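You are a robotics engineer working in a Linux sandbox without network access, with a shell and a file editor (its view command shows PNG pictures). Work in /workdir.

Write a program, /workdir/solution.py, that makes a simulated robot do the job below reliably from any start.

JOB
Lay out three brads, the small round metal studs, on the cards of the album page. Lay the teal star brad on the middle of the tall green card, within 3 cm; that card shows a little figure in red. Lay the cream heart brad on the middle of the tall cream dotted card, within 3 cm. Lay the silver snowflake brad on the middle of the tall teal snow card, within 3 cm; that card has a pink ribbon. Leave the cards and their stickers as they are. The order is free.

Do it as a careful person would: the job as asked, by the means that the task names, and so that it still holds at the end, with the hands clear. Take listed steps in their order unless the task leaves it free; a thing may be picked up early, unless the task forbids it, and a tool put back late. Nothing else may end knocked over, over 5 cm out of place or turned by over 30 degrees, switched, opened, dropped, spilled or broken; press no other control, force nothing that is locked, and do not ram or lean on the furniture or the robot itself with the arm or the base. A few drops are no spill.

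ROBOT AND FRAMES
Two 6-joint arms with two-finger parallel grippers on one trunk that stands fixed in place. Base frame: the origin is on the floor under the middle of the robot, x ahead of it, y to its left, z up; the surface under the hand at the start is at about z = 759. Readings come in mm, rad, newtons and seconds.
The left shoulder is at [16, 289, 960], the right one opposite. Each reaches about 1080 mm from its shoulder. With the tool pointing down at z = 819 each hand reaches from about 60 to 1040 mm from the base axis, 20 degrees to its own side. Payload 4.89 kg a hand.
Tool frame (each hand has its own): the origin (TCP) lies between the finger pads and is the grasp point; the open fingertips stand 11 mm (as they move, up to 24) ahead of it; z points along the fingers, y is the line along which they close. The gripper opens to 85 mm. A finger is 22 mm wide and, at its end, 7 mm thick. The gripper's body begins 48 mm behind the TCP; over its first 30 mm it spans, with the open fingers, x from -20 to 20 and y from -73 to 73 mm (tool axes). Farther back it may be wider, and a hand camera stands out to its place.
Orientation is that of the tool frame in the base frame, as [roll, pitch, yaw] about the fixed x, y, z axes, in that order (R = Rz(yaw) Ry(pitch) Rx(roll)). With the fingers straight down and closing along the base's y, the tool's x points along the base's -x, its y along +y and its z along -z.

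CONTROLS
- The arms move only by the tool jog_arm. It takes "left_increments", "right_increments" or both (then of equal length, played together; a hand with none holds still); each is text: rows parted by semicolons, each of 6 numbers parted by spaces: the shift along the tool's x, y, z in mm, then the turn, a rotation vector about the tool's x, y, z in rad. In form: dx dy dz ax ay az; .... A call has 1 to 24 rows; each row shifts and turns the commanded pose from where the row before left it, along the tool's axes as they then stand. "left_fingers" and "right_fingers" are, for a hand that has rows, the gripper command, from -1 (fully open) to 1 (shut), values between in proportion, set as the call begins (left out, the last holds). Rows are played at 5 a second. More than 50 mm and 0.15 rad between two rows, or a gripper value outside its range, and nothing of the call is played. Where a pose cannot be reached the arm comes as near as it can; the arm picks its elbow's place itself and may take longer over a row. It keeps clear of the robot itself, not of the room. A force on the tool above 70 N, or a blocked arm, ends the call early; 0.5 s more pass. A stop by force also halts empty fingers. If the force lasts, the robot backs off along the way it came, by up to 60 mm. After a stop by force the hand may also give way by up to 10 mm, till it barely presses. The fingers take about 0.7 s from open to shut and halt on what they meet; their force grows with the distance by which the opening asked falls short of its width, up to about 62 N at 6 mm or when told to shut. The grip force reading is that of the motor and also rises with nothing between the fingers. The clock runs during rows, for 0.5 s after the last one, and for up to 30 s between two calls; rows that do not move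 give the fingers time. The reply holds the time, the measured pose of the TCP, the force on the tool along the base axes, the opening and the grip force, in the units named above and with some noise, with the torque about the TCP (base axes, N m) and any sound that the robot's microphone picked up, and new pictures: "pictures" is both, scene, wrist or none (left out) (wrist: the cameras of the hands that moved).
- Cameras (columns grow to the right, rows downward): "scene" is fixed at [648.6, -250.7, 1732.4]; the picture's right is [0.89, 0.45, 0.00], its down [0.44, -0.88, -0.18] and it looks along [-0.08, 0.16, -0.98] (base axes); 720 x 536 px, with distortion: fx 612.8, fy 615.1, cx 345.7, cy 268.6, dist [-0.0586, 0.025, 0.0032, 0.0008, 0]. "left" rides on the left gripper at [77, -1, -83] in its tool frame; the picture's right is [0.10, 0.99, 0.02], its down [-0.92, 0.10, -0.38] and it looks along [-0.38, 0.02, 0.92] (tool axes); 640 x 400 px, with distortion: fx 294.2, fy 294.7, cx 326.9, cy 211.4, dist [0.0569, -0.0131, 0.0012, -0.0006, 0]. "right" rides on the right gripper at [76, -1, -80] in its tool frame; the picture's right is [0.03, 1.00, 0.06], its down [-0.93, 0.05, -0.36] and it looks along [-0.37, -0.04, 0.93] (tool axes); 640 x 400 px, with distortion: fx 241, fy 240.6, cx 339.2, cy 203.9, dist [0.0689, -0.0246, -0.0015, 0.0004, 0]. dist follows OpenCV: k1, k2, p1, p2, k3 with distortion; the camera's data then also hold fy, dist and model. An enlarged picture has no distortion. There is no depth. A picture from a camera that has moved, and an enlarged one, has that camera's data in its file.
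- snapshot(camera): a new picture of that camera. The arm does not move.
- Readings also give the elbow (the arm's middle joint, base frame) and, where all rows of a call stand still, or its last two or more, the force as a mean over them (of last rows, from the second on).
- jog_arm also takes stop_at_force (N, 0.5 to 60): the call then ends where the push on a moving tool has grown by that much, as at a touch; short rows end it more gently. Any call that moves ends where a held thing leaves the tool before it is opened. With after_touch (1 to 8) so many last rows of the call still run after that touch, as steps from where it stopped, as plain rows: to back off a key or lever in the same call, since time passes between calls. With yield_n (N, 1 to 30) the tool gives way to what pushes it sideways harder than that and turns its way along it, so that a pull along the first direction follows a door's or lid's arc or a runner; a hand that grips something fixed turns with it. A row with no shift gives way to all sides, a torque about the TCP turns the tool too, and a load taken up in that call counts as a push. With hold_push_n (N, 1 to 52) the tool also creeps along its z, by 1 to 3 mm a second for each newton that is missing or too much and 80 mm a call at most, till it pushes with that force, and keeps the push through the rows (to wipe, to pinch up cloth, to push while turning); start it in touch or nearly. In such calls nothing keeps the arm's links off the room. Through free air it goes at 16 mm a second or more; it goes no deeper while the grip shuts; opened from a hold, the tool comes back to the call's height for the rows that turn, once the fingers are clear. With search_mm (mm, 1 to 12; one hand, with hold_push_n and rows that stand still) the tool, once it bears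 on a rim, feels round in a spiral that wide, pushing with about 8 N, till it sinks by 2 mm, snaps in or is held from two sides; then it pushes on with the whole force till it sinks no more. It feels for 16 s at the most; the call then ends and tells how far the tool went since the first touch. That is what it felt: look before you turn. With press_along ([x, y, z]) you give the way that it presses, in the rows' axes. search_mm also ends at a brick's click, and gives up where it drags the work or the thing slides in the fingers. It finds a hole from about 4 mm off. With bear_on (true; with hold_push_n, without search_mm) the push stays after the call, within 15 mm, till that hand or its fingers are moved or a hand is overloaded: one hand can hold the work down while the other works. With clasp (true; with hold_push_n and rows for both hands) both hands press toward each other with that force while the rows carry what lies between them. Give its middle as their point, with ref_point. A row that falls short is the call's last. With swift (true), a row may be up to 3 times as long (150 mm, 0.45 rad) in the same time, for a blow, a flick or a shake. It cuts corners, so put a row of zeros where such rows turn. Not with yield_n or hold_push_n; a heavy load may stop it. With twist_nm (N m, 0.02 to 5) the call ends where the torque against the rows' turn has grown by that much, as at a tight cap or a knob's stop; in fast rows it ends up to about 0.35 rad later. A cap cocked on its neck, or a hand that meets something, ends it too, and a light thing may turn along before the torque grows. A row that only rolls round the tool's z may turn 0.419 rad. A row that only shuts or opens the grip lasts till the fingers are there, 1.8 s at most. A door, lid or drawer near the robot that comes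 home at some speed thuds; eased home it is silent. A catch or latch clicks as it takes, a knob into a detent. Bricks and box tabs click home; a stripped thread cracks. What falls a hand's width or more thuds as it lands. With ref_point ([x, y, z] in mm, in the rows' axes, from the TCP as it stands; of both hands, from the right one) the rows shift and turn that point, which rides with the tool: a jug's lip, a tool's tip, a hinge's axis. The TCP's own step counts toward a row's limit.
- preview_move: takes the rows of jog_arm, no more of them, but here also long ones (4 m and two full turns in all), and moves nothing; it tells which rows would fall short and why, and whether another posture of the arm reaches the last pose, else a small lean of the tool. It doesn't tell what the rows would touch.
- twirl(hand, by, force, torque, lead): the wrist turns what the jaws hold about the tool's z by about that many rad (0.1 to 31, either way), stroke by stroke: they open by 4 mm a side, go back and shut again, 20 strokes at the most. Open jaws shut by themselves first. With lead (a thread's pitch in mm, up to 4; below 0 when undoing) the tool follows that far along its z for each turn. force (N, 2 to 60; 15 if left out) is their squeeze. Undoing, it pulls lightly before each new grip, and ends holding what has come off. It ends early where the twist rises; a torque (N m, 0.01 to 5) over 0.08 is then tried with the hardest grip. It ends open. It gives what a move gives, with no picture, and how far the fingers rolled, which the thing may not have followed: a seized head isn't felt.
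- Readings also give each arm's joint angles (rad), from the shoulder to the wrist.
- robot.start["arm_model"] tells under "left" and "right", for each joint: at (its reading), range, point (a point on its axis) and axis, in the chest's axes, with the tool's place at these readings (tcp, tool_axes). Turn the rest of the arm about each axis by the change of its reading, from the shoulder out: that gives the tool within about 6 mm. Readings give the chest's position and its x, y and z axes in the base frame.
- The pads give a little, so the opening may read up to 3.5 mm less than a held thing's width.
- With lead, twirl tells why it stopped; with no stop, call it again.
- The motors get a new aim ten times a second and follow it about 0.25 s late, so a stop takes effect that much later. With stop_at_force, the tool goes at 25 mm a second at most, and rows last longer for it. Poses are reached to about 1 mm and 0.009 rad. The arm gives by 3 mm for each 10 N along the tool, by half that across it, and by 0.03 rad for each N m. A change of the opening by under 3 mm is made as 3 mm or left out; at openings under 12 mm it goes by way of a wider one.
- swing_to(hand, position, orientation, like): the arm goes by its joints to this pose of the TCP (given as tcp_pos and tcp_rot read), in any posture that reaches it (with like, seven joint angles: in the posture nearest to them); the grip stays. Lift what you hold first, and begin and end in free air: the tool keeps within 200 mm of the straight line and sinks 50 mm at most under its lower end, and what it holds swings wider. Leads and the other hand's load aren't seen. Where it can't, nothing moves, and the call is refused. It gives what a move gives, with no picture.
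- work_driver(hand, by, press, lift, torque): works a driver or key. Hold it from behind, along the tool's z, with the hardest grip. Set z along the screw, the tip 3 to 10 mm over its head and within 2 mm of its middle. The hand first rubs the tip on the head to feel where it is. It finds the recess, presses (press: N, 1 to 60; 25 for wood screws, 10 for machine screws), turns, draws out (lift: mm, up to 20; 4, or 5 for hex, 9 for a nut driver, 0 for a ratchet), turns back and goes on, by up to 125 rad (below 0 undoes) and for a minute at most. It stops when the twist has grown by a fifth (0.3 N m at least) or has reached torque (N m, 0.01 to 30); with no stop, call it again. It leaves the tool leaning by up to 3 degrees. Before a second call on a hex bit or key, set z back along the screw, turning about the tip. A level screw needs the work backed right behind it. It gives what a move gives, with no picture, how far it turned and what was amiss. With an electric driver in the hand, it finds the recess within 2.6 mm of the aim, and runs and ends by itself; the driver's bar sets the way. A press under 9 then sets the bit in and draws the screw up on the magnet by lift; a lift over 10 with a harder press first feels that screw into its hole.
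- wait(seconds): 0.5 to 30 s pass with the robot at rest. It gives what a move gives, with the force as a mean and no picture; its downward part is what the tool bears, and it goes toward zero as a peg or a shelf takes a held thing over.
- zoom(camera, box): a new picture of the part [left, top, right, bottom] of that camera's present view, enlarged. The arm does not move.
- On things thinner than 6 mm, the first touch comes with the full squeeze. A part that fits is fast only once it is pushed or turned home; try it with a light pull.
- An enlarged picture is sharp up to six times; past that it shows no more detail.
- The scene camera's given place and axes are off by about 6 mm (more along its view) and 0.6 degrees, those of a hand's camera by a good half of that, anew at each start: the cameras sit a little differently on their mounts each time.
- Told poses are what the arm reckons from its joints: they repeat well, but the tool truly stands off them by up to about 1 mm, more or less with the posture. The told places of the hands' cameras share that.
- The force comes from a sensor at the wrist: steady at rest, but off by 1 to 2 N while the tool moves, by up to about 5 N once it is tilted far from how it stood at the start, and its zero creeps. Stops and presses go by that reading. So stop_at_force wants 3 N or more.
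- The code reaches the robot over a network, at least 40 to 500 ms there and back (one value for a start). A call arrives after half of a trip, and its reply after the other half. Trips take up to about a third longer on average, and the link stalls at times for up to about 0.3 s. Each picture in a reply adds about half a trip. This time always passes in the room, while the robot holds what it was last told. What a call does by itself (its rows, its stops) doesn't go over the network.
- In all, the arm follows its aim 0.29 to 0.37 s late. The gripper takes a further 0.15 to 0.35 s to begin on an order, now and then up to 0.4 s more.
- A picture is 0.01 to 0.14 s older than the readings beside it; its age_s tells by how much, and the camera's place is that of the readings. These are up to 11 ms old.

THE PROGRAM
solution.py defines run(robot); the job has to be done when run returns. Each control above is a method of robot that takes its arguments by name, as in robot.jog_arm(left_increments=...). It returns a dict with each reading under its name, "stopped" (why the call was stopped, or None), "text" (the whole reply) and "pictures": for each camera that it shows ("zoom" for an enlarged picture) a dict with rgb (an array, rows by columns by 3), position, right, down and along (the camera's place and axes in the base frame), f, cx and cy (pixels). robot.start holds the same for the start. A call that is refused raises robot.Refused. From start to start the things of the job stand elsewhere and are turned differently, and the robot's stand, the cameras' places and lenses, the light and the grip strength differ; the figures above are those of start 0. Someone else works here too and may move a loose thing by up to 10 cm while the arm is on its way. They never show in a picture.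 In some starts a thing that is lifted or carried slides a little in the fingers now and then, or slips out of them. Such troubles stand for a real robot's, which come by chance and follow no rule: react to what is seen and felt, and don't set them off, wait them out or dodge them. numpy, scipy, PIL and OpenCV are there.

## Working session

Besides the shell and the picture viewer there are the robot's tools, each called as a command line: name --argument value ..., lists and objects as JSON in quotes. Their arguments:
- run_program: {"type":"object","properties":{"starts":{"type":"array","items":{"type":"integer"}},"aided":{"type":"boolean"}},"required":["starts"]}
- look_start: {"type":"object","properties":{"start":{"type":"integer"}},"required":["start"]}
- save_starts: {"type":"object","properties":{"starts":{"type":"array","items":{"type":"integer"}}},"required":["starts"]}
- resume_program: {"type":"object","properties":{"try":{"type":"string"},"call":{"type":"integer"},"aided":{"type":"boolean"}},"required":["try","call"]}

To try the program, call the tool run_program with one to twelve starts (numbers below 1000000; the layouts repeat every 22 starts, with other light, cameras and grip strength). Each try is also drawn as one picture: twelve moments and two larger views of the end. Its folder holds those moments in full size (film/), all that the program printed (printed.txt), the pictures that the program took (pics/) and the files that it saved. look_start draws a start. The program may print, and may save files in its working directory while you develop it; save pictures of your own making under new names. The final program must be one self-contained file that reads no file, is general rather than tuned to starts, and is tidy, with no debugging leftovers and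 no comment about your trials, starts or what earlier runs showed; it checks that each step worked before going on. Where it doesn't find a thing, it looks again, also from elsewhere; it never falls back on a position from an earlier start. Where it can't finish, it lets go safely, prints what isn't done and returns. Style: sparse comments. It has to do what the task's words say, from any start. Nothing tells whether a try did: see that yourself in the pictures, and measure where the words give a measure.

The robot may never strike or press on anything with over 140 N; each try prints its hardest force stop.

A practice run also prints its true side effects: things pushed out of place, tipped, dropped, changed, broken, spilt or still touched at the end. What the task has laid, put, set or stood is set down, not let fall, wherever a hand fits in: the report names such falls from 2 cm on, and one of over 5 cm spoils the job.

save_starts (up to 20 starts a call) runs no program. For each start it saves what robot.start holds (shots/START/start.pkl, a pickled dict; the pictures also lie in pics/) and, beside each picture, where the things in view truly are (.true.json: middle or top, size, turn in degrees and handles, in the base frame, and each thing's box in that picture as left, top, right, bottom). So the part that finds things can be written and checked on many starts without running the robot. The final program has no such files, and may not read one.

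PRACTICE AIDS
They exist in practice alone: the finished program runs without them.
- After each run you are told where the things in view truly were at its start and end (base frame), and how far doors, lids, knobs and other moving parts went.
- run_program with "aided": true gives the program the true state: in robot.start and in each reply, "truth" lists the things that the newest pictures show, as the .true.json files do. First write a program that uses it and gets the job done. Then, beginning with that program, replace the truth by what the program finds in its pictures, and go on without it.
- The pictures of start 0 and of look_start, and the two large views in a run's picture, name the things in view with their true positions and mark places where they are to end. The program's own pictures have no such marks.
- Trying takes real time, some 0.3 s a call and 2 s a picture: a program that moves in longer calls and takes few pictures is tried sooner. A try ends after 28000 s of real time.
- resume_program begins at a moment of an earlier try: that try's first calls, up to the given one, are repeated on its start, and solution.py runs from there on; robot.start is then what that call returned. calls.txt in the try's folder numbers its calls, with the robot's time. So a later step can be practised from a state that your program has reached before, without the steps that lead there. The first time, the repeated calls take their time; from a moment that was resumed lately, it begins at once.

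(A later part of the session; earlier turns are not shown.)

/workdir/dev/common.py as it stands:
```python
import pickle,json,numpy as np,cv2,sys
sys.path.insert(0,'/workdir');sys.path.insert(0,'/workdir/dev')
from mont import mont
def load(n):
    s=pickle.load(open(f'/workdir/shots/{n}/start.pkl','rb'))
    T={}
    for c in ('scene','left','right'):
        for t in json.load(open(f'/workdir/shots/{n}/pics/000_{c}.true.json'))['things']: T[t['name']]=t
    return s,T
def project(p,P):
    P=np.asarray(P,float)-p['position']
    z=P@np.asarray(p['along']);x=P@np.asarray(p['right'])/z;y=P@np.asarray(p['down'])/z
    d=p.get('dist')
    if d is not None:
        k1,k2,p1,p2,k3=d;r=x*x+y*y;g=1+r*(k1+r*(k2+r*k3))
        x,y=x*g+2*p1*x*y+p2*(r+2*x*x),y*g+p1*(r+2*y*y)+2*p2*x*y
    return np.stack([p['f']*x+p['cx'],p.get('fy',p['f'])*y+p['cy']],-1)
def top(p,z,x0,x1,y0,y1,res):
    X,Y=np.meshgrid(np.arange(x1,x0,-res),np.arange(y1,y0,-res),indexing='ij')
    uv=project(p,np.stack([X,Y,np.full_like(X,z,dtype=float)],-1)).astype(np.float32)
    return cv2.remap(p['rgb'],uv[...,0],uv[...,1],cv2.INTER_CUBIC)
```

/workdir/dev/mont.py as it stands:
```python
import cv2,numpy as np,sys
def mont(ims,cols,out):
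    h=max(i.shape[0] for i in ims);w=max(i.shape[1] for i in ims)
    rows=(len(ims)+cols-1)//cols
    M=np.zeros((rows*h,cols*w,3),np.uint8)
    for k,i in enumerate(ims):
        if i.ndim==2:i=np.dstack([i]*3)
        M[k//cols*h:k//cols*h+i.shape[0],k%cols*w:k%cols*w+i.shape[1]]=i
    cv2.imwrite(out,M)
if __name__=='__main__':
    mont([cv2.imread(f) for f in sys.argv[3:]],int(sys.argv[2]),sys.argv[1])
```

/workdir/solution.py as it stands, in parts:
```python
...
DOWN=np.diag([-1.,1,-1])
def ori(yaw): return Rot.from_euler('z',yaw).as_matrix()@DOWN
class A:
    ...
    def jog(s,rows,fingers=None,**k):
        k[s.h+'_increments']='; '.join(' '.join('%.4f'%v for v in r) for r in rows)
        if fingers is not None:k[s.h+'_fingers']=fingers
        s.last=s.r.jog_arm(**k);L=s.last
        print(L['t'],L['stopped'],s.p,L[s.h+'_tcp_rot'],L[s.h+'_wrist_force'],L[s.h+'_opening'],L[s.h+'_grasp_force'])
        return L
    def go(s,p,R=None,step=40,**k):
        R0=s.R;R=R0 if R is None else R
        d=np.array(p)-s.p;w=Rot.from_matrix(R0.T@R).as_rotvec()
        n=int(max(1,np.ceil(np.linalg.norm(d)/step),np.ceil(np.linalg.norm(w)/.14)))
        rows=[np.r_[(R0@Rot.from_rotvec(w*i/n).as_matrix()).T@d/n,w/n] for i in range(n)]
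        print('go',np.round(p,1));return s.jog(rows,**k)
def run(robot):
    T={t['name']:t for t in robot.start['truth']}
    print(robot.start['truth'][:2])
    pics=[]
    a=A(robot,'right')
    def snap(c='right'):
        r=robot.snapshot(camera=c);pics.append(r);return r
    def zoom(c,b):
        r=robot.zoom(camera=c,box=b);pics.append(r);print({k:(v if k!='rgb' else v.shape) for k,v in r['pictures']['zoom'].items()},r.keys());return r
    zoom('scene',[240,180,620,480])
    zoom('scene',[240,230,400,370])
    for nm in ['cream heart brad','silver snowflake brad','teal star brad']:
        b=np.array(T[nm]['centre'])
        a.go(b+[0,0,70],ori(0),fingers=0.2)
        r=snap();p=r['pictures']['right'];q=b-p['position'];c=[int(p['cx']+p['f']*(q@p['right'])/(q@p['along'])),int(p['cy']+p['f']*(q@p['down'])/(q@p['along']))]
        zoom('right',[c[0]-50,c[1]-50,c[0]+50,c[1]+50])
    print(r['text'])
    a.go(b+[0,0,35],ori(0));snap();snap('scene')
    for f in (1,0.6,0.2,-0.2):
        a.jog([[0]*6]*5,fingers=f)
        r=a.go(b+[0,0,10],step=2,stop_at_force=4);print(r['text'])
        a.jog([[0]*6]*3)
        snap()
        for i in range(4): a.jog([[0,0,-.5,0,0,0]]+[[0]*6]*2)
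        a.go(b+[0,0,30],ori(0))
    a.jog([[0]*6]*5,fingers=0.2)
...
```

View /workdir/dev/m1.png

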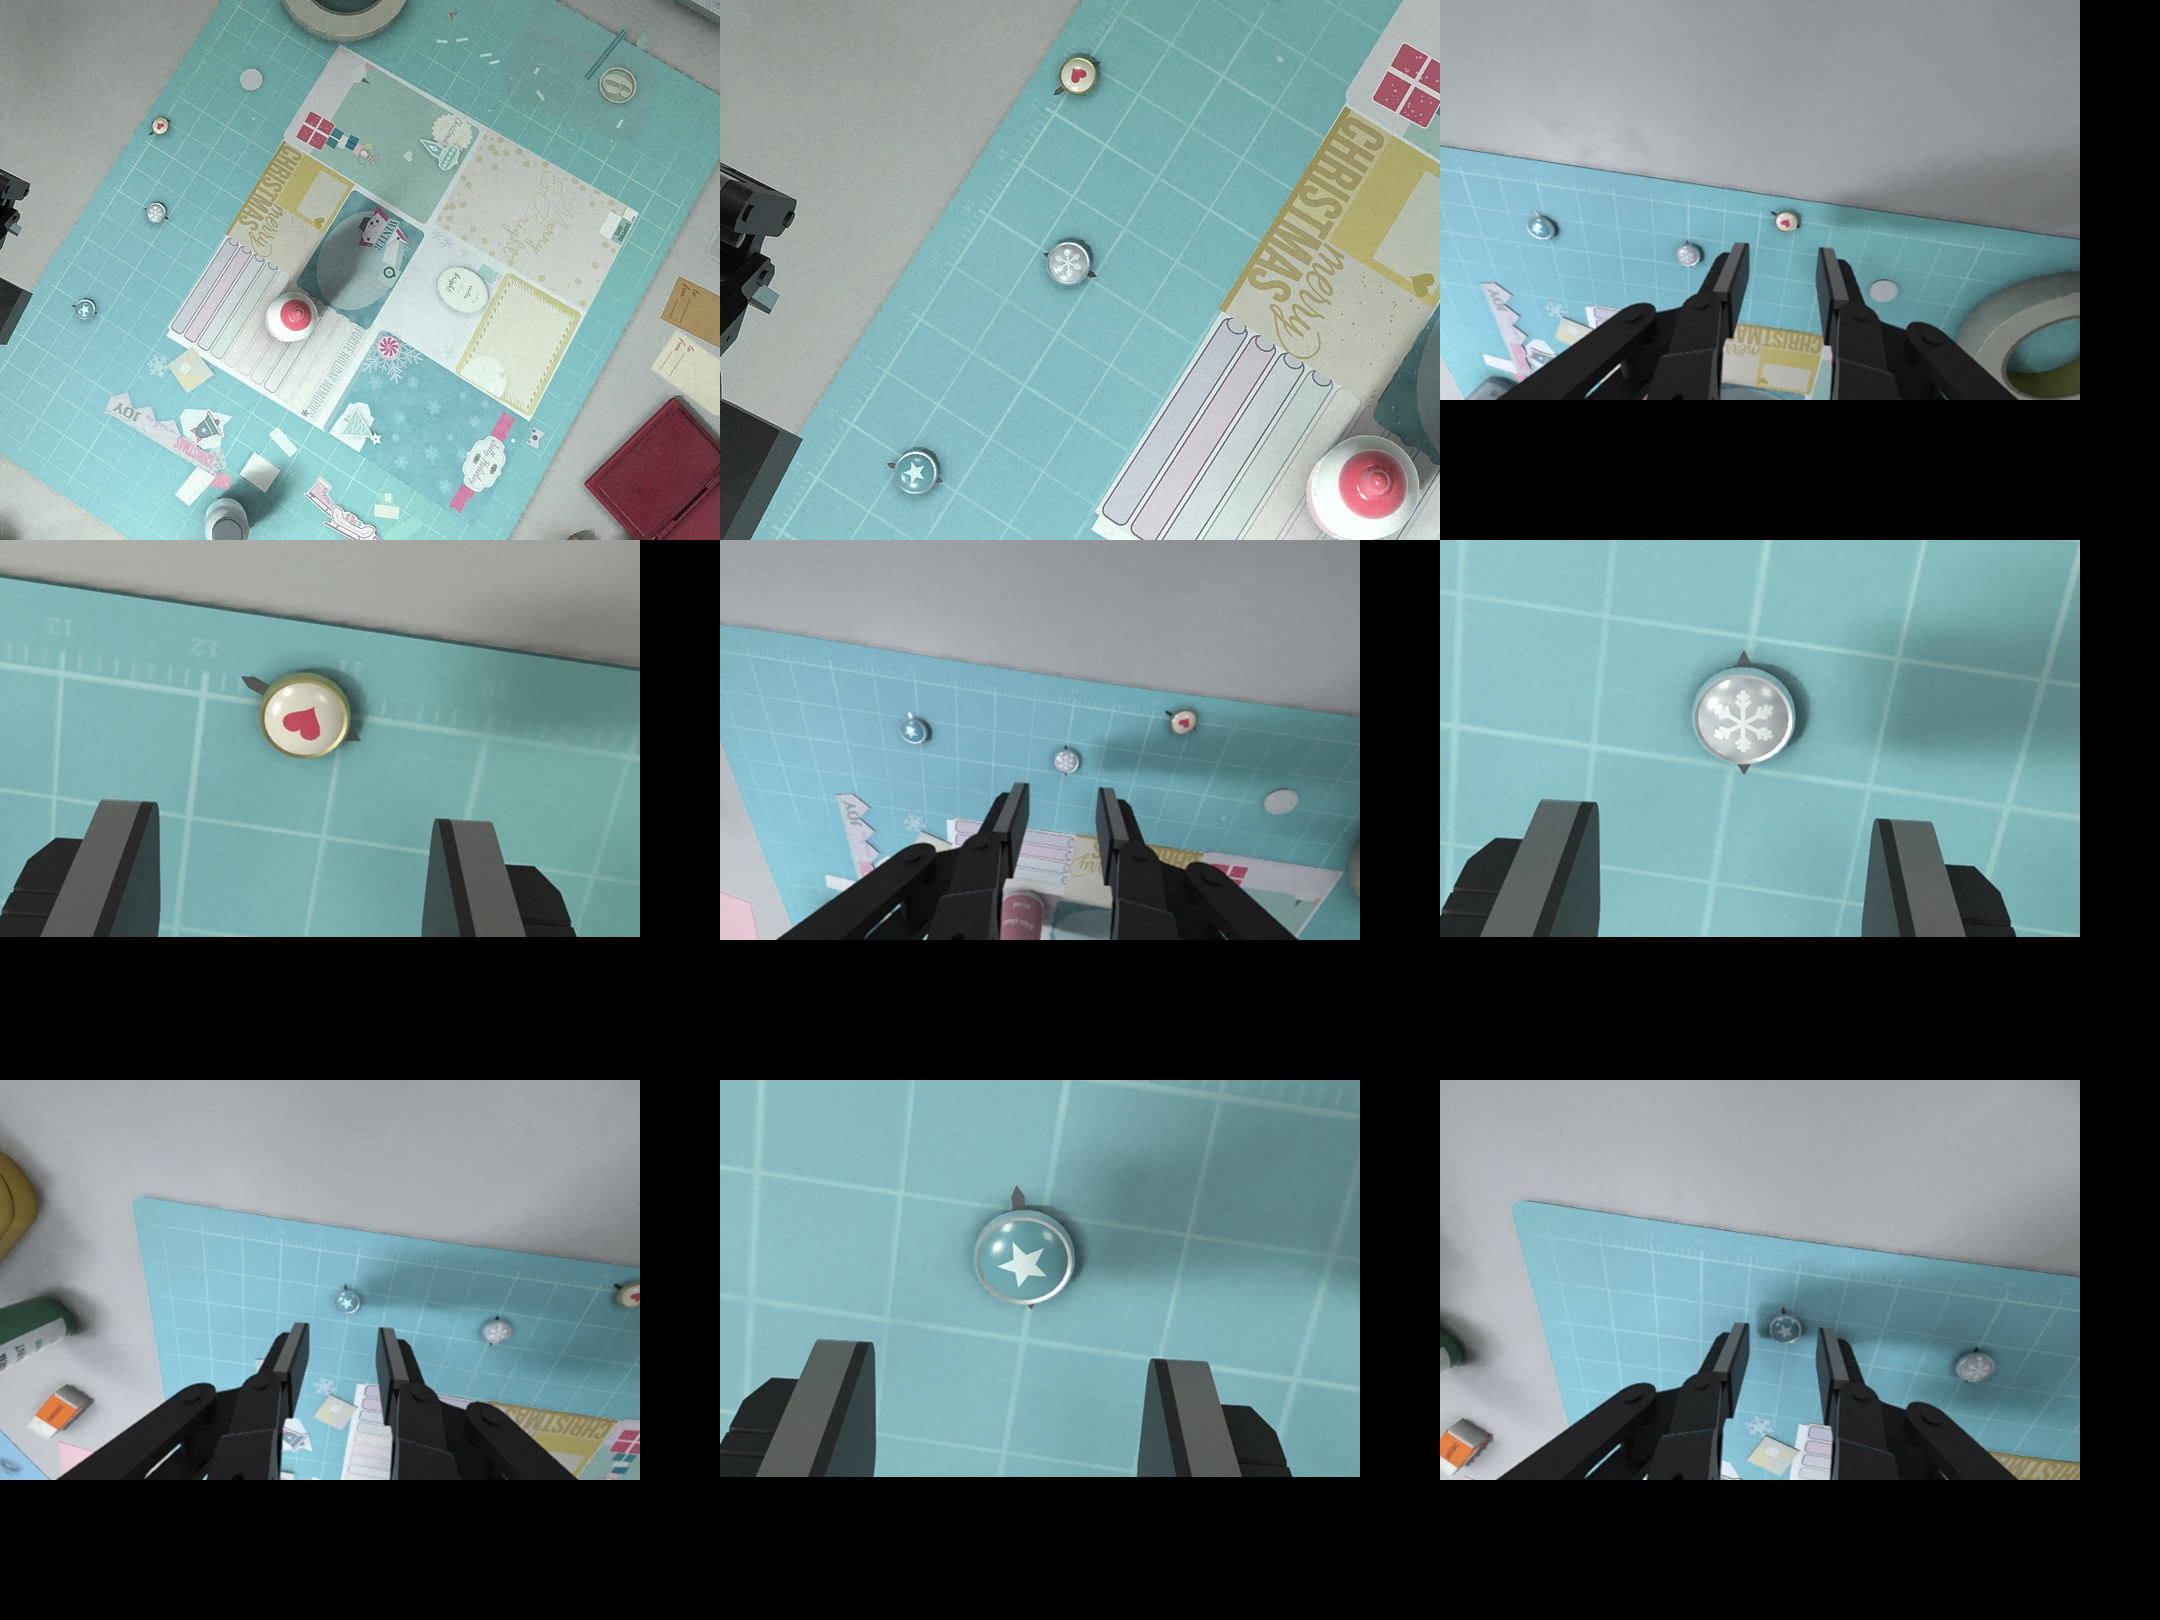

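View /workdir/dev/m2.png

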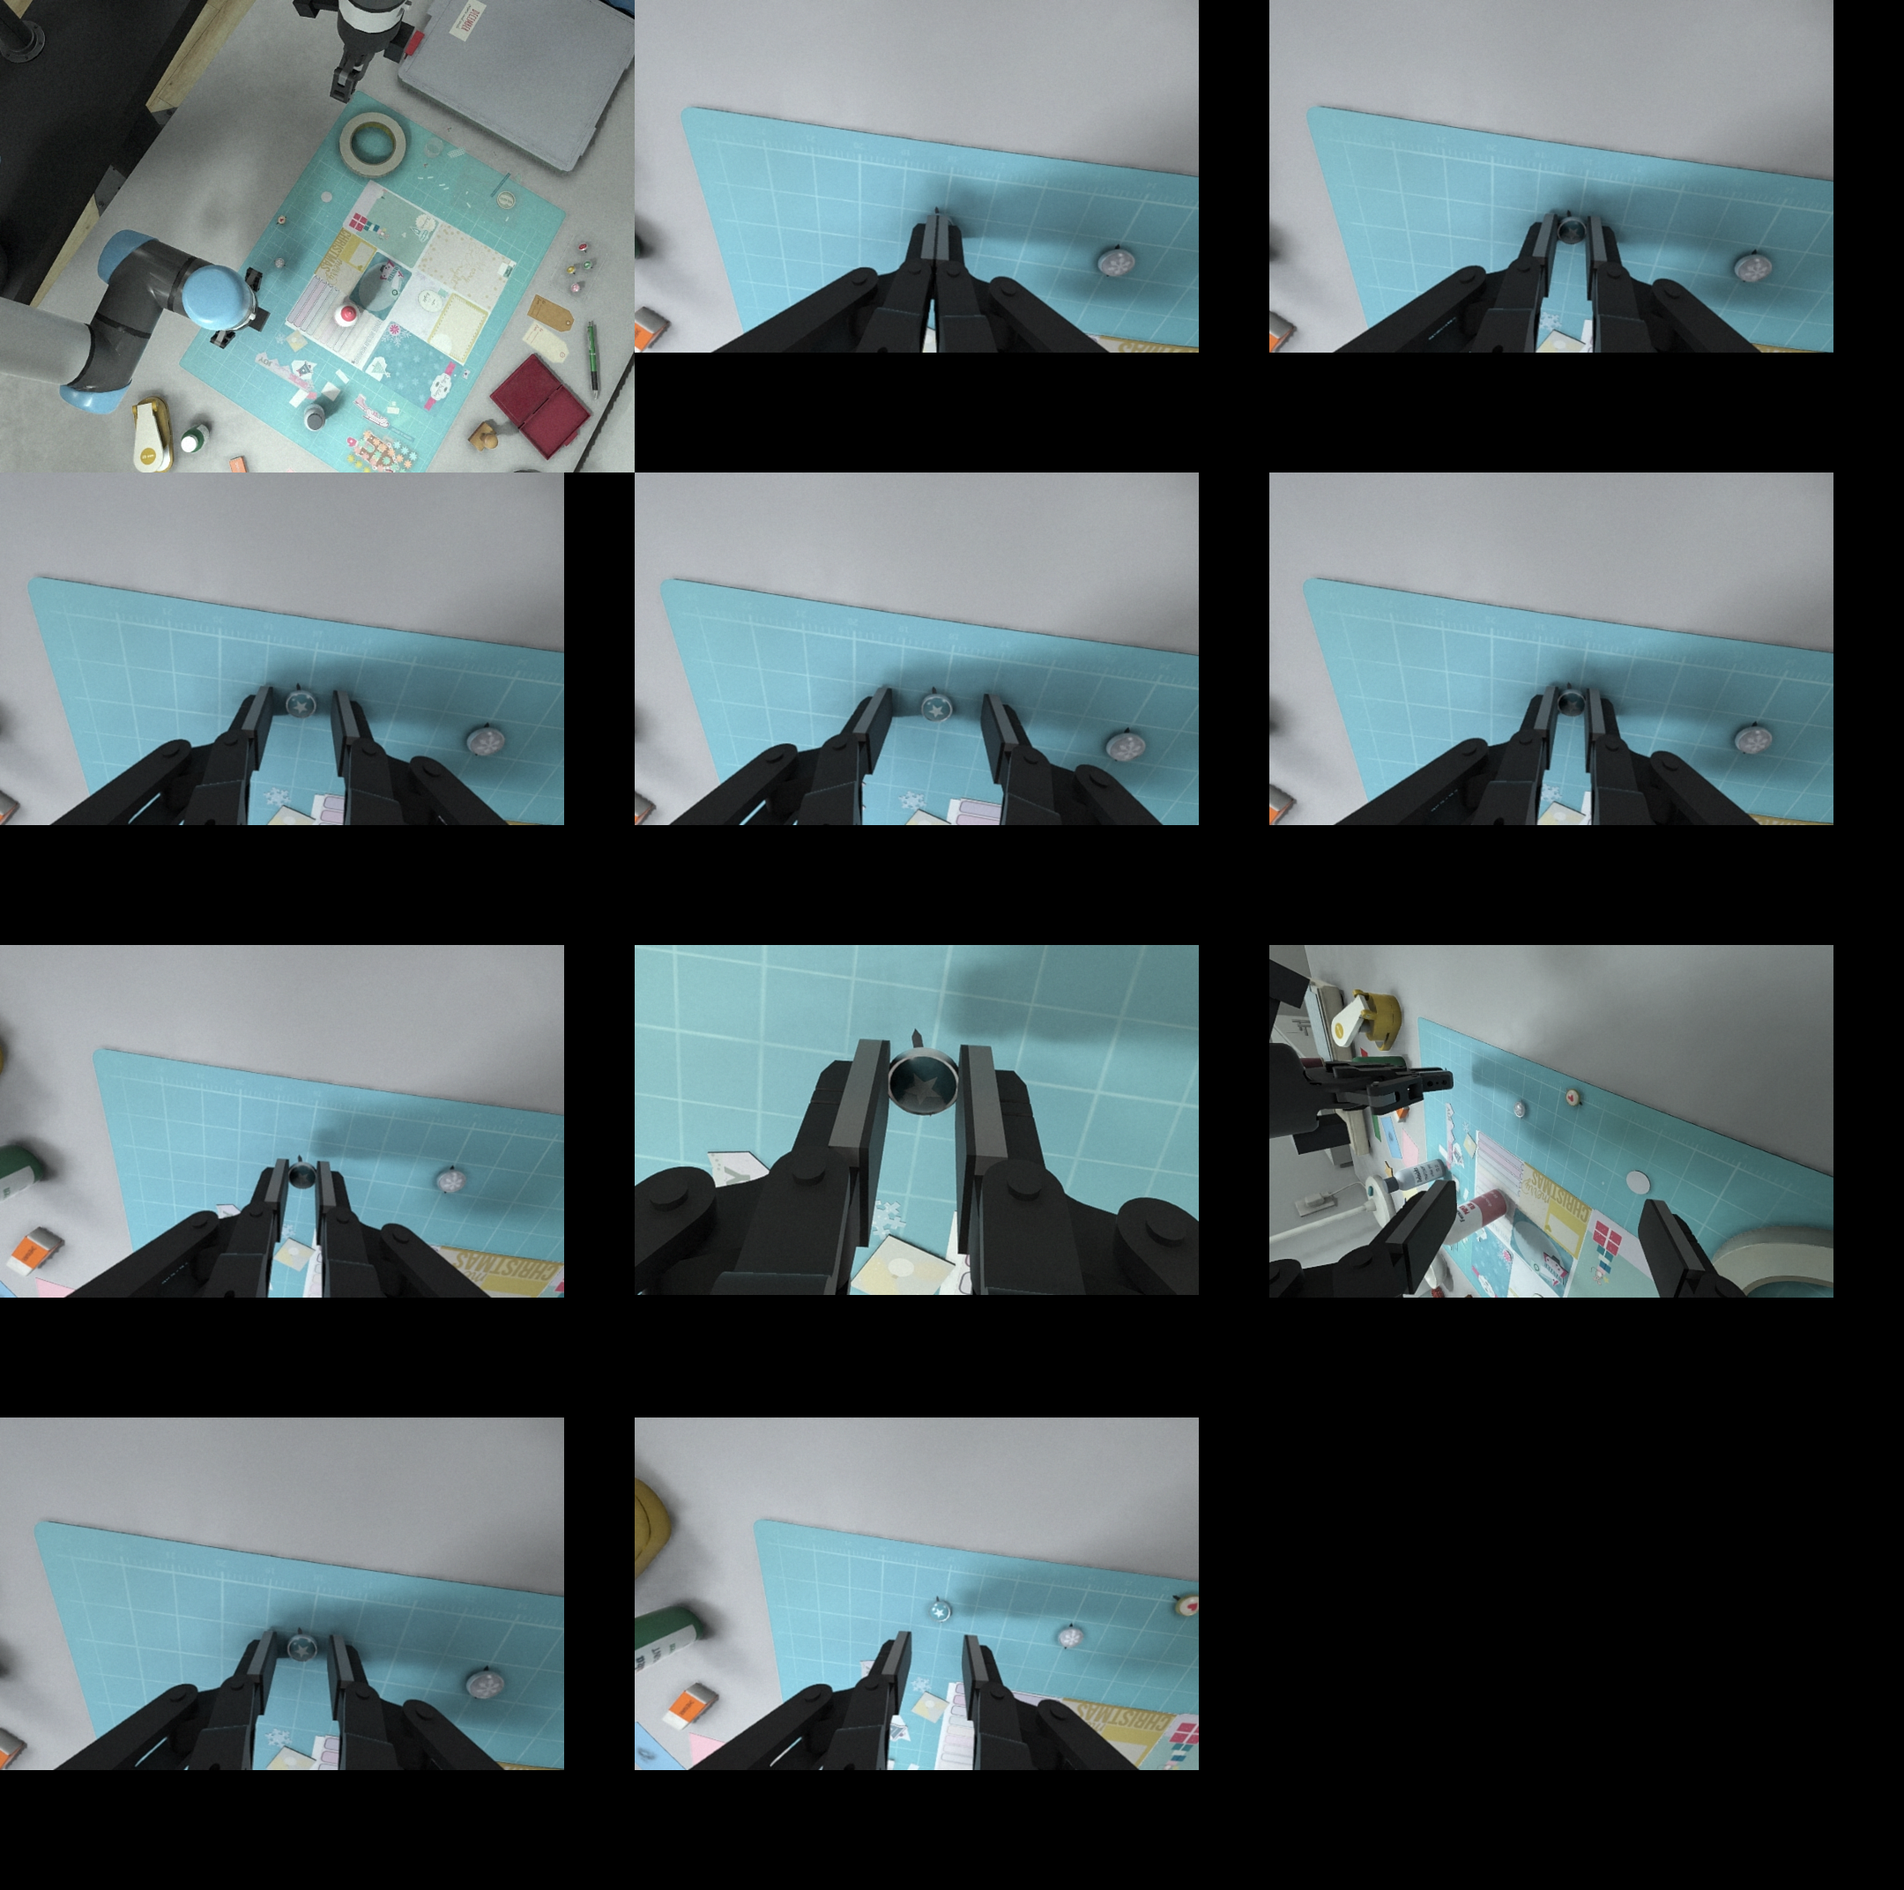

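```bash
cd /workdir; python3 - <<'E'
s=open('solution.py').read()
s=s[:s.index('def run')]
open('dev/base.py','w').write(s)
s+='''
def run(robot):
    T={t['name']:t for t in robot.start['truth']}
    pics={}
    a=A(robot,'right');l=A(robot,'left')
    g=np.array(T['green mouse card']['centre'])
    l.go([400,420,1020],ori(0))
    Rl=Rot.from_euler('y',-0.22).as_matrix()@DOWN
    for k,dy in enumerate((-190,-150,-110)):
        a.go(g+[-120,dy,360],Rl);a.jog([[0]*6]);pics['s%d'%k]=robot.snapshot(camera='right')
    pics['scene']=robot.snapshot(camera='scene')
    a.go([520,-200,950],ori(0),fingers=0.1)
    l.go([560,30,1010],Rot.from_euler('x',-1.45).as_matrix()@ori(0))
    pics['side']=robot.snapshot(camera='left');pics['side_pose']=a.last
    a.go([520,-200,950],ori(1.57))
    pics['front']=robot.snapshot(camera='left');pics['front_pose']=a.last
    pickle.dump(pics,open('pics.pkl','wb'))
'''
open('solution.py','w').write(s)
E
```

```text
(no output)
```

run_program --starts '[4]' --aided true

```text
start 4: the program ran to its end; ended at 24 s after 16 calls; force stops 0; side effects: none; picture: runs/005_start4/film.png
truly, at the start (base frame, mm): teal star brad middle [601.0, -85.0, 775.0], turned -74.0 degrees; green mouse card middle [759.0, 155.0, 772.0], turned -86.0 degrees; cream heart brad middle [623.0, -128.0, 775.0], turned -15.0 degrees; cream dotted card middle [914.0, 173.0, 772.0], turned -86.0 degrees; silver snowflake brad middle [633.0, 6.0, 775.0], turned -98.0 degrees; teal snow card middle [936.0, -34.0, 772.0], turned -86.0 degrees; white paint cap middle [656.0, -293.0, 852.0], turned -118.0 degrees; green paint bottle middle [656.0, -293.0, 812.0], turned -118.0 degrees; dark grey cap middle [840.0, -198.0, 854.0], turned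 -86.0 degrees; circle punch lever middle [703.0, -380.0, 830.0], turned to -15.0 degrees (shut -15.0, open 1.0); small frosted pot middle [742.0, 317.0, 785.0], turned -86.0 degrees; zigzag border cutout middle [757.0, -171.0, 772.0], turned -86.0 degrees; circle punch ram middle [703.0, -381.0, 807.0], slid to -13.6 (shut -14.0, open 2.0); inner red case latch middle [587.0, 460.0, 795.0], turned to -0.0 degrees (shut 0.0, open 80.0); frosted snowflake middle [718.0, -129.0, 772.0], turned -86.0 degrees; tiny holly cutout middle [746.0, 373.0, 770.0], turned -86.0 degrees
truly, at the end (base frame, mm): teal star brad middle [601.0, -85.0, 775.0], turned -74.0 degrees; green mouse card middle [759.0, 155.0, 772.0], turned -86.0 degrees; cream heart brad middle [623.0, -128.0, 775.0], turned -15.0 degrees; cream dotted card middle [914.0, 173.0, 772.0], turned -86.0 degrees; silver snowflake brad middle [633.0, 6.0, 775.0], turned -98.0 degrees; teal snow card middle [936.0, -34.0, 772.0], turned -86.0 degrees; white paint cap middle [656.0, -293.0, 852.0], turned -118.0 degrees; green paint bottle middle [656.0, -293.0, 812.0], turned -118.0 degrees; red tip cap middle [786.0, -30.0, 895.0], turned -86.0 degrees; frosted snowflake middle [718.0, -129.0, 772.0], turned -86.0 degrees; circle punch lever middle [703.0, -380.0, 830.0], turned to -15.0 degrees (shut -15.0, open 1.0); gold christmas card middle [732.0, 51.0, 773.0], turned -86.0 degrees; zigzag border cutout middle [757.0, -171.0, 772.0], turned -86.0 degrees; yellow square cutout middle [743.0, -115.0, 772.0], turned -86.0 degrees; white glue bottle middle [786.0, -30.0, 836.0], turned -86.0 degrees; yellow circle punch middle [703.0, -379.0, 796.0], turned -8.0 degrees
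truly, parts that move: circle punch lever turns from -15 (shut) to 1 (open) degrees: -15 at the start, -15 to -15 on the way, -15 at the end; circle punch ram slides from -14 (shut) to 2 (open) mm: -13.6 at the start, -13.6 to -13.6 on the way, -13.6 at the end; inner red case latch turns from 0 (shut) to 80 (open) degrees: -0 at the start, -0 to -0 on the way, -0 at the end; outer red case latch turns from 0 (shut) to 80 (open) degrees: -0 at the start, -0 to -0 on the way, -0 at the end
go [ 400  420 1020]
2.5 None [ 399.3  419.1 1019.7] [-3.14, 0.004, 3.141] [0.0, 0.5, 0.0] 85.2 0.0
go [ 639.  -35. 1132.]
4.9 None [ 638.9  -34.5 1132.3] [-3.136, 0.22, 3.14] [-0.5, 0.1, 0.2] 85.2 0.0
6.1 None [ 639.   -34.7 1132.2] [-3.14, 0.22, 3.14] [-0.4, 0.1, -0.1] 85.2 0.1
go [ 639.    5. 1132.]
8.1 None [ 639.     4.8 1132.4] [3.141, 0.222, -3.134] [-0.5, -0.3, -0.6] 85.2 0.0
9.3 None [ 639.     4.7 1132.3] [3.14, 0.221, -3.137] [-0.3, 0.3, -0.6] 85.2 0.1
go [ 639.   45. 1132.]
11.2 None [ 639.1   45.4 1131.8] [3.141, 0.222, 3.138] [-0.6, 0.2, -0.4] 85.2 0.0
12.5 None [ 639.1   45.3 1131.9] [3.14, 0.222, 3.138] [-0.6, 0.2, -1.1] 85.2 0.1
go [ 520 -200  950]
16.4 None [ 519.7 -200.7  950.1] [-3.141, -0.002, -3.142] [0.5, 0.9, 0.0] 38.8 0.0
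go [ 560   30 1010]
19.7 None [ 560.5   30.6 1009. ] [-1.7, -0.004, -3.142] [3.2, 2.9, -1.6] 85.2 0.0
go [ 520 -200  950]
23.7 None [ 519.9 -199.6  950.5] [-3.141, 0.0, -1.569] [0.4, 0.0, -0.1] 38.8 0.1
```

```bash
cd /workdir; python3 - <<'E'
import sys;sys.path.insert(0,'dev')
from common import *
P=pickle.load(open('runs/005_start4/pics.pkl','rb'))
ims=[P['s0']['pictures']['right']['rgb'],P['s2']['pictures']['right']['rgb'],P['scene']['pictures']['scene']['rgb']]
for k in('side','front'):
    p=P[k]['pictures']['left'];t=np.array(P[k+'_pose']['right_tcp_pos'])
    Z,X=np.meshgrid(np.arange(260,-40,-.5),np.arange(-180,140,.5),indexing='ij')
    uv=project(p,t+np.stack([X,0*X,Z],-1)).astype(np.float32)
    im=cv2.remap(p['rgb'],uv[...,0],uv[...,1],cv2.INTER_CUBIC)
    im=(255*(im/255.)**.6).astype(np.uint8)
    for z in range(-40,260,20): cv2.line(im,(0,(260-z)*2),(640,(260-z)*2),(255,0,0) if z%100==0 else (0,160,0),1)
    for x in range(-180,140,20): cv2.line(im,((x+180)*2,0),((x+180)*2,600),(255,0,0) if x%100==0 else (0,160,0),1)
    ims.append(im)
ims.append(P['side']['pictures']['left']['rgb'])
mont([i[...,::-1] for i in ims],3,'dev/m1.png')
E
```

```text
(no output)
```

View /workdir/dev/m1.png

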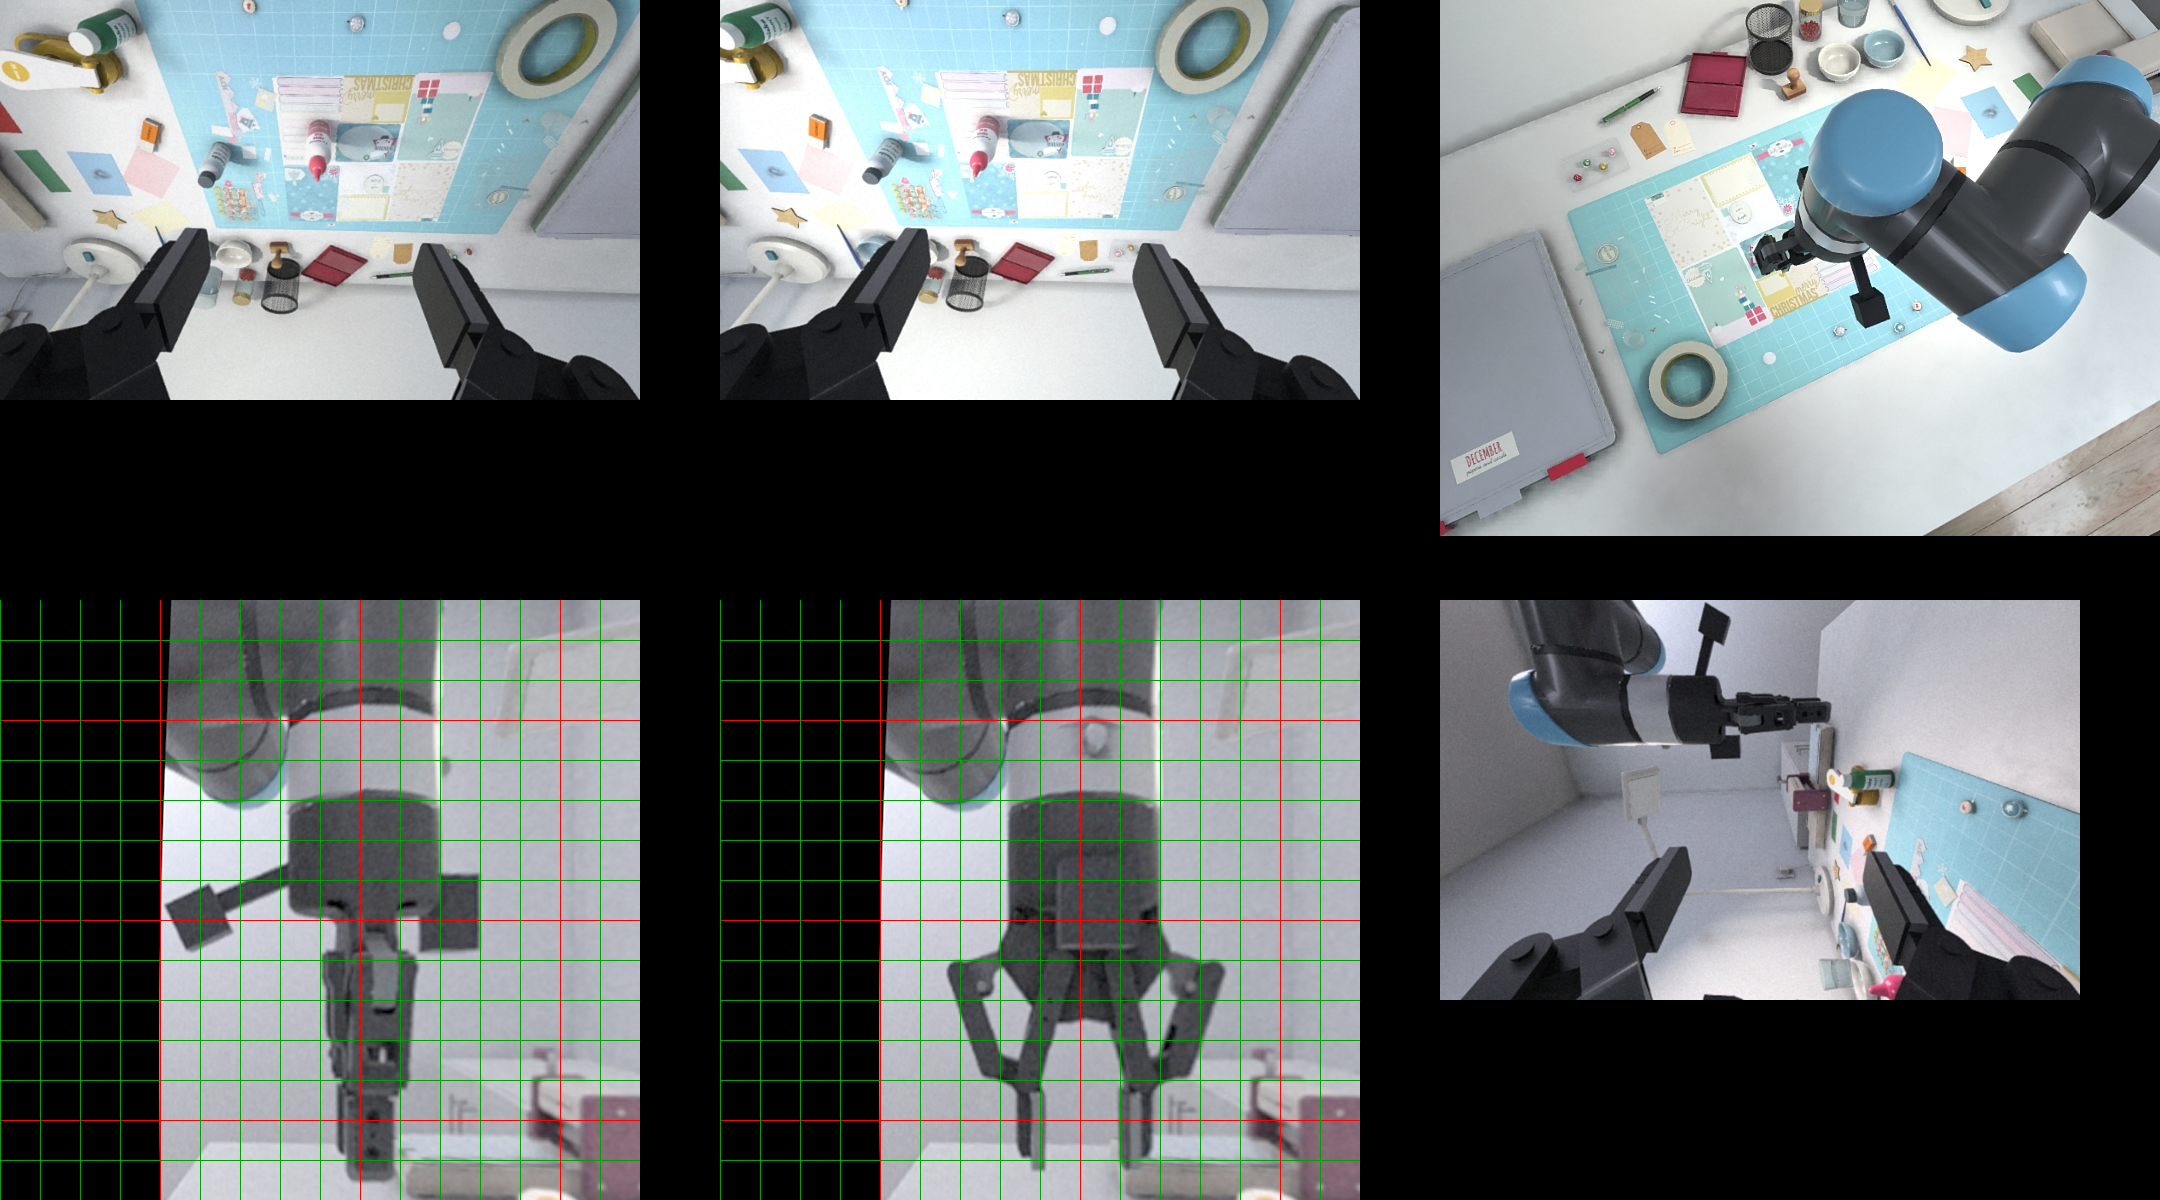

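```bash
cd /workdir; python3 dev/mont.py dev/m1.png 3 shots/{34,38,39,21,31,12}/pics/000_scene.png; python3 - <<'E'
import sys;sys.path.insert(0,'dev')
from common import *
P=pickle.load(open('runs/005_start4/pics.pkl','rb'))
def ray(p,u,v):
    K=np.array([[p['f'],0,p['cx']],[0,p['fy'],p['cy']],[0,0,1]])
    x,y=cv2.undistortPoints(np.array([[[u,v]]],float),K,p['dist'])[0,0]
    return p['position'],x*p['right']+y*p['down']+p['along']
o,d=ray(P['s0']['pictures']['right'],98,268);print(o+d*(790-o[2])/d[2])
p=P['side']['pictures']['left']
for uv in((200,172),(200,215),(370,290),(250,290)):
    o,d=ray(p,*uv)
    for y in(-400,-500,-600,-700):print(uv,o+d*(y-o[1])/d[1])
E
```

```text
[1203.74956665 -551.79391641  790.        ]
(200, 172) [ 666.03668516 -400.         1258.26658461]
(200, 172) [ 701.64485778 -500.         1304.95513981]
(200, 172) [ 737.25303041 -600.         1351.64369501]
(200, 172) [ 772.86120303 -700.         1398.33225021]
(200, 215) [ 769.91044137 -400.         1283.33642922]
(200, 215) [ 825.59471686 -500.         1334.87033514]
(200, 215) [ 881.27899235 -600.         1386.40424106]
(200, 215) [ 936.96326784 -700.         1437.93814698]
(370, 290) [1046.50934523 -400.          869.46929063]
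(370, 290) [1155.65301459 -500.          841.01341329]
(370, 290) [1264.79668394 -600.          812.55753595]
(370, 290) [1373.94035329 -700.          784.10165861]
(250, 290) [1013.87305169 -400.         1208.45670504]
(250, 290) [1116.708972   -500.         1245.51830246]
(250, 290) [1219.54489231 -600.         1282.57989988]
(250, 290) [1322.38081263 -700.         1319.6414973 ]
```

View /workdir/dev/m1.png

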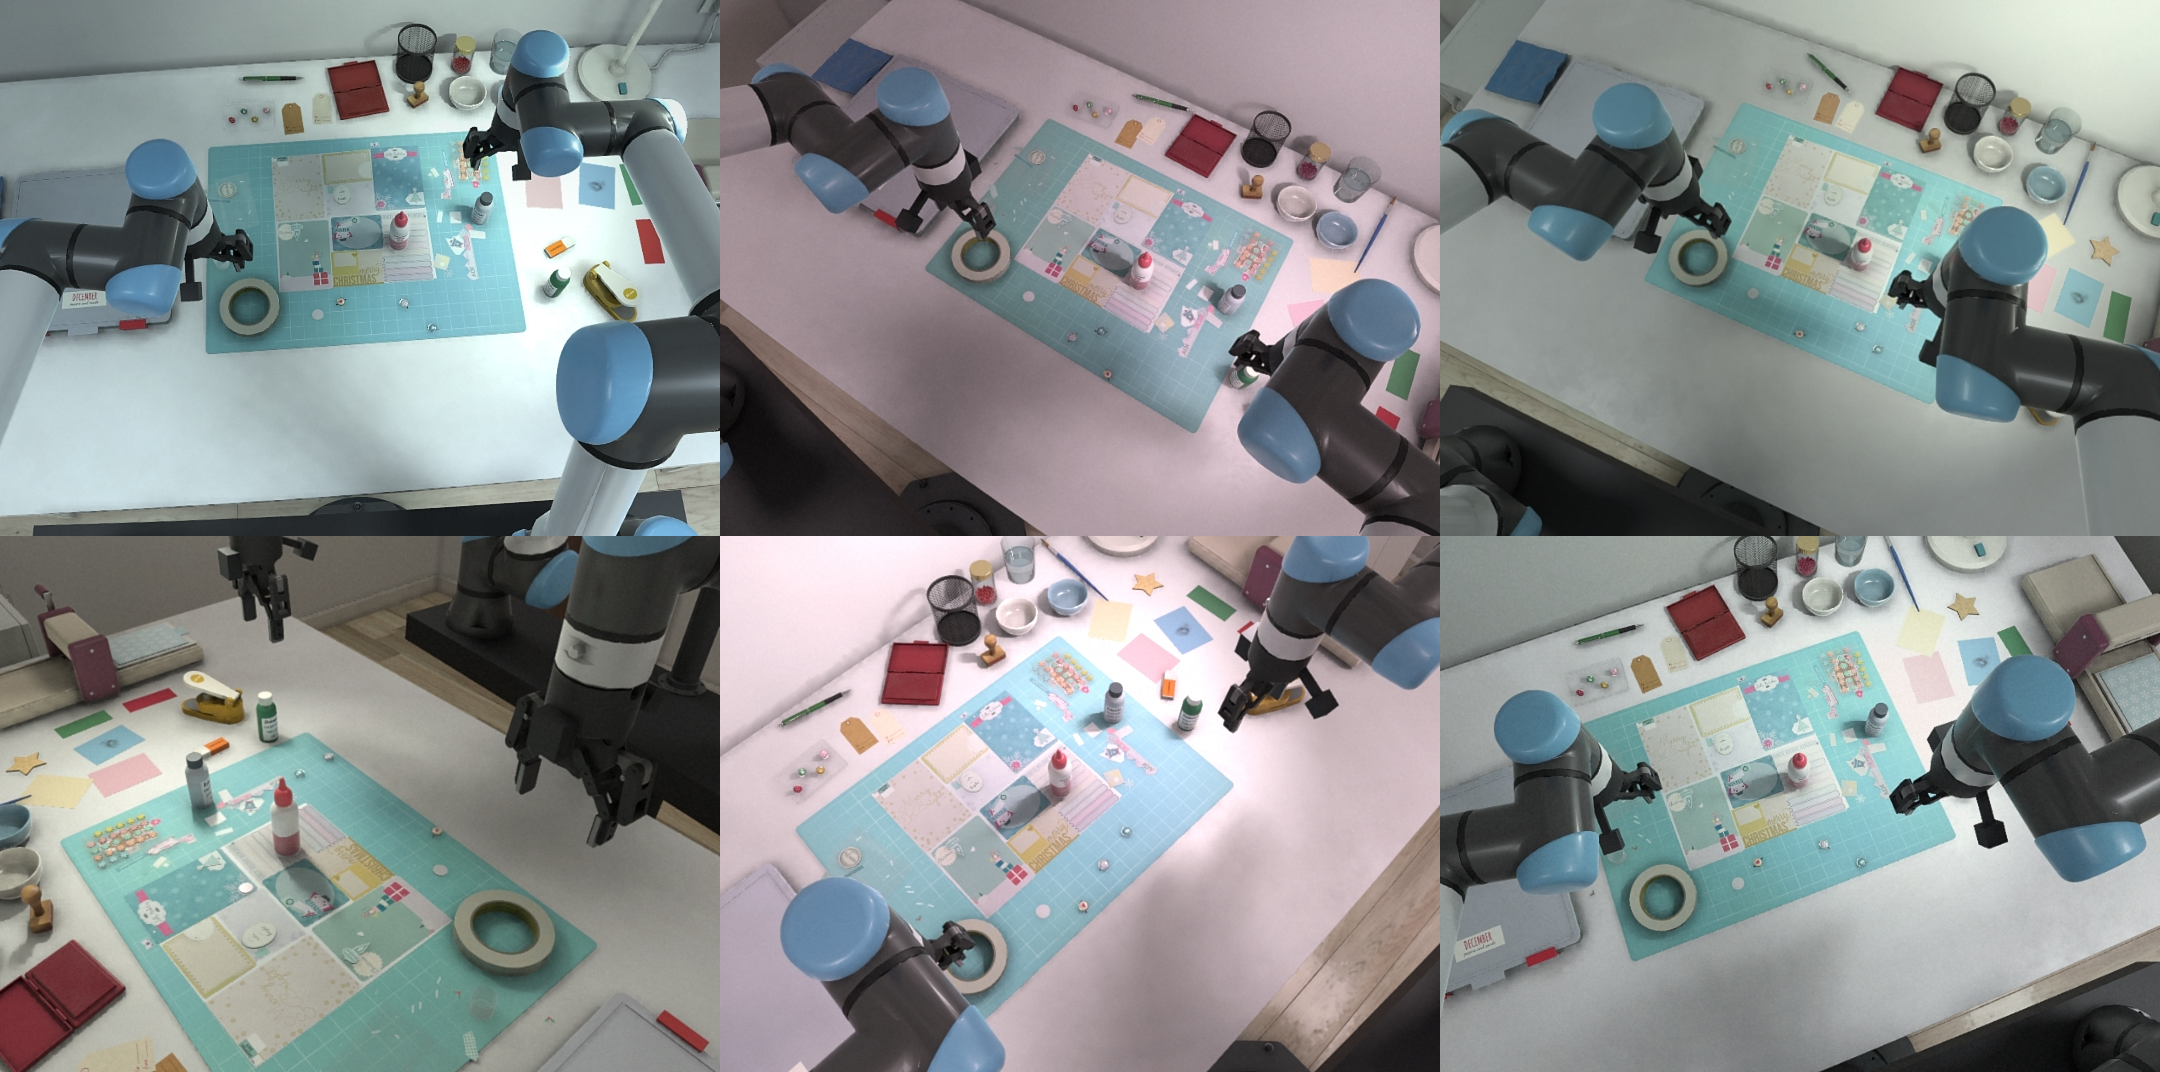

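View /workdir/runs/005_start4/film.png

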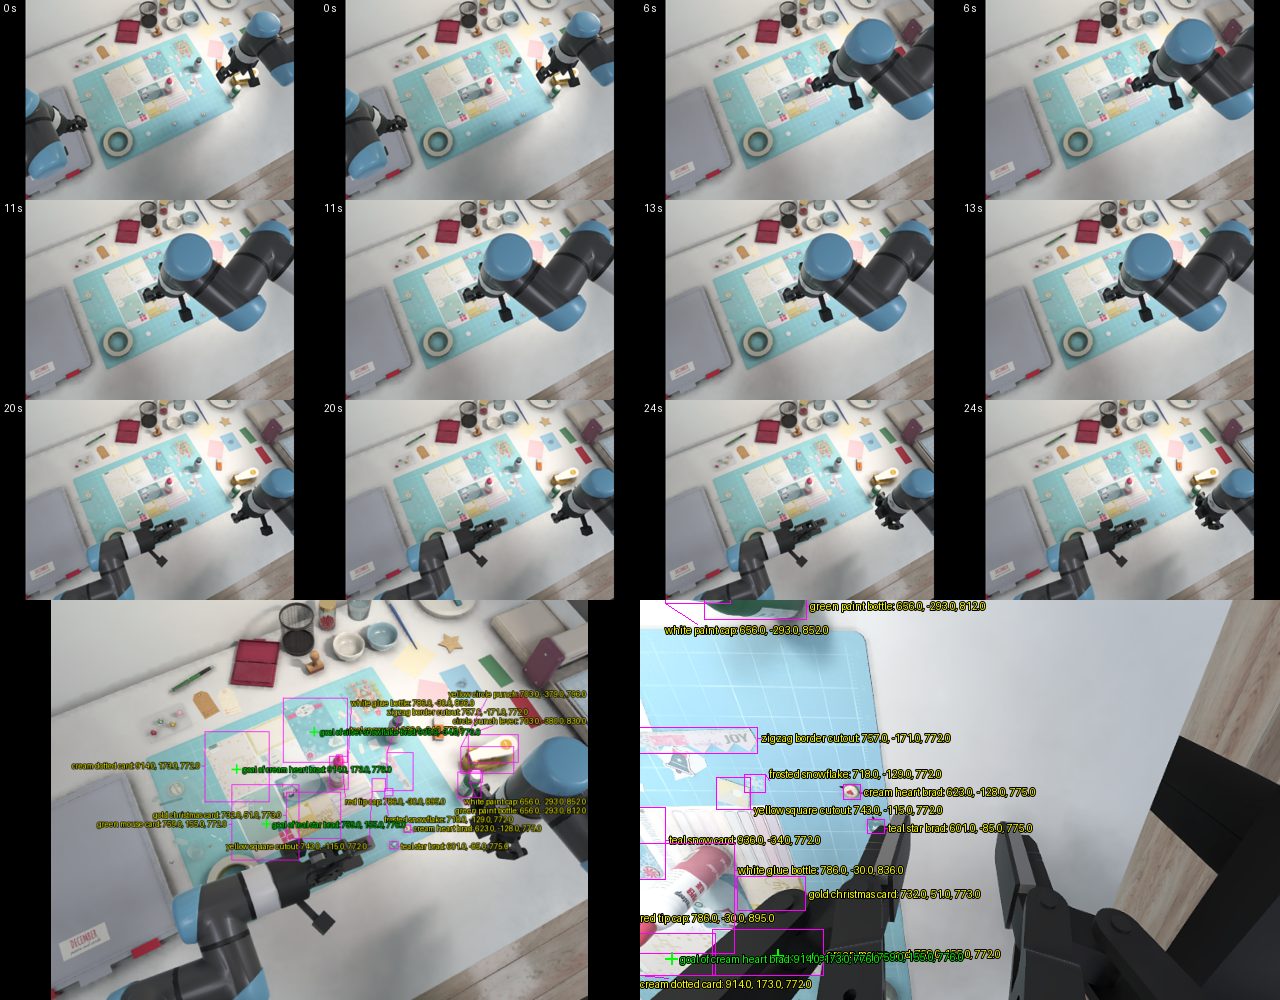

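```bash
cd /workdir; cat > dev/st.py <<'E'
from common import *
import time
P=pickle.load(open('runs/005_start4/pics.pkl','rb'))
ims=[]
for kb in ('s1','s2'):
    a,b=P['s0']['pictures']['right'],P[kb]['pictures']['right']
    z=760;res=1.5;o=a['position']
    x0,x1,y0,y1=o[0]-50,o[0]+480,o[1]-450,o[1]+450
    A=top(a,z,x0,x1,y0,y1,res);B=top(b,z,x0,x1,y0,y1,res)
    base=b['position'][1]-o[1];H=o[2]-z
    t=time.time()
    sg=cv2.StereoSGBM_create(-8,48,5,P1=8*3*25,P2=32*3*25,disp12MaxDiff=1,uniquenessRatio=12,speckleWindowSize=60,speckleRange=1,mode=cv2.STEREO_SGBM_MODE_HH)
    d=sg.compute(B,A)/16.
    print(time.time()-t)
    ok=d>-8.5
    h=H*d*res/(base+d*res)
    print(np.median(h[ok]))
    v=cv2.applyColorMap(np.clip((h+20)*1.4,0,255).astype(np.uint8),cv2.COLORMAP_JET);v[~ok]=0
    ims+=[A[...,::-1],B[...,::-1],v]
mont(ims,3,'dev/m1.png')
E
python3 dev/st.py
```

```text
0.043714284896850586
14.23667809286382
0.05101466178894043
11.93144424131627
```

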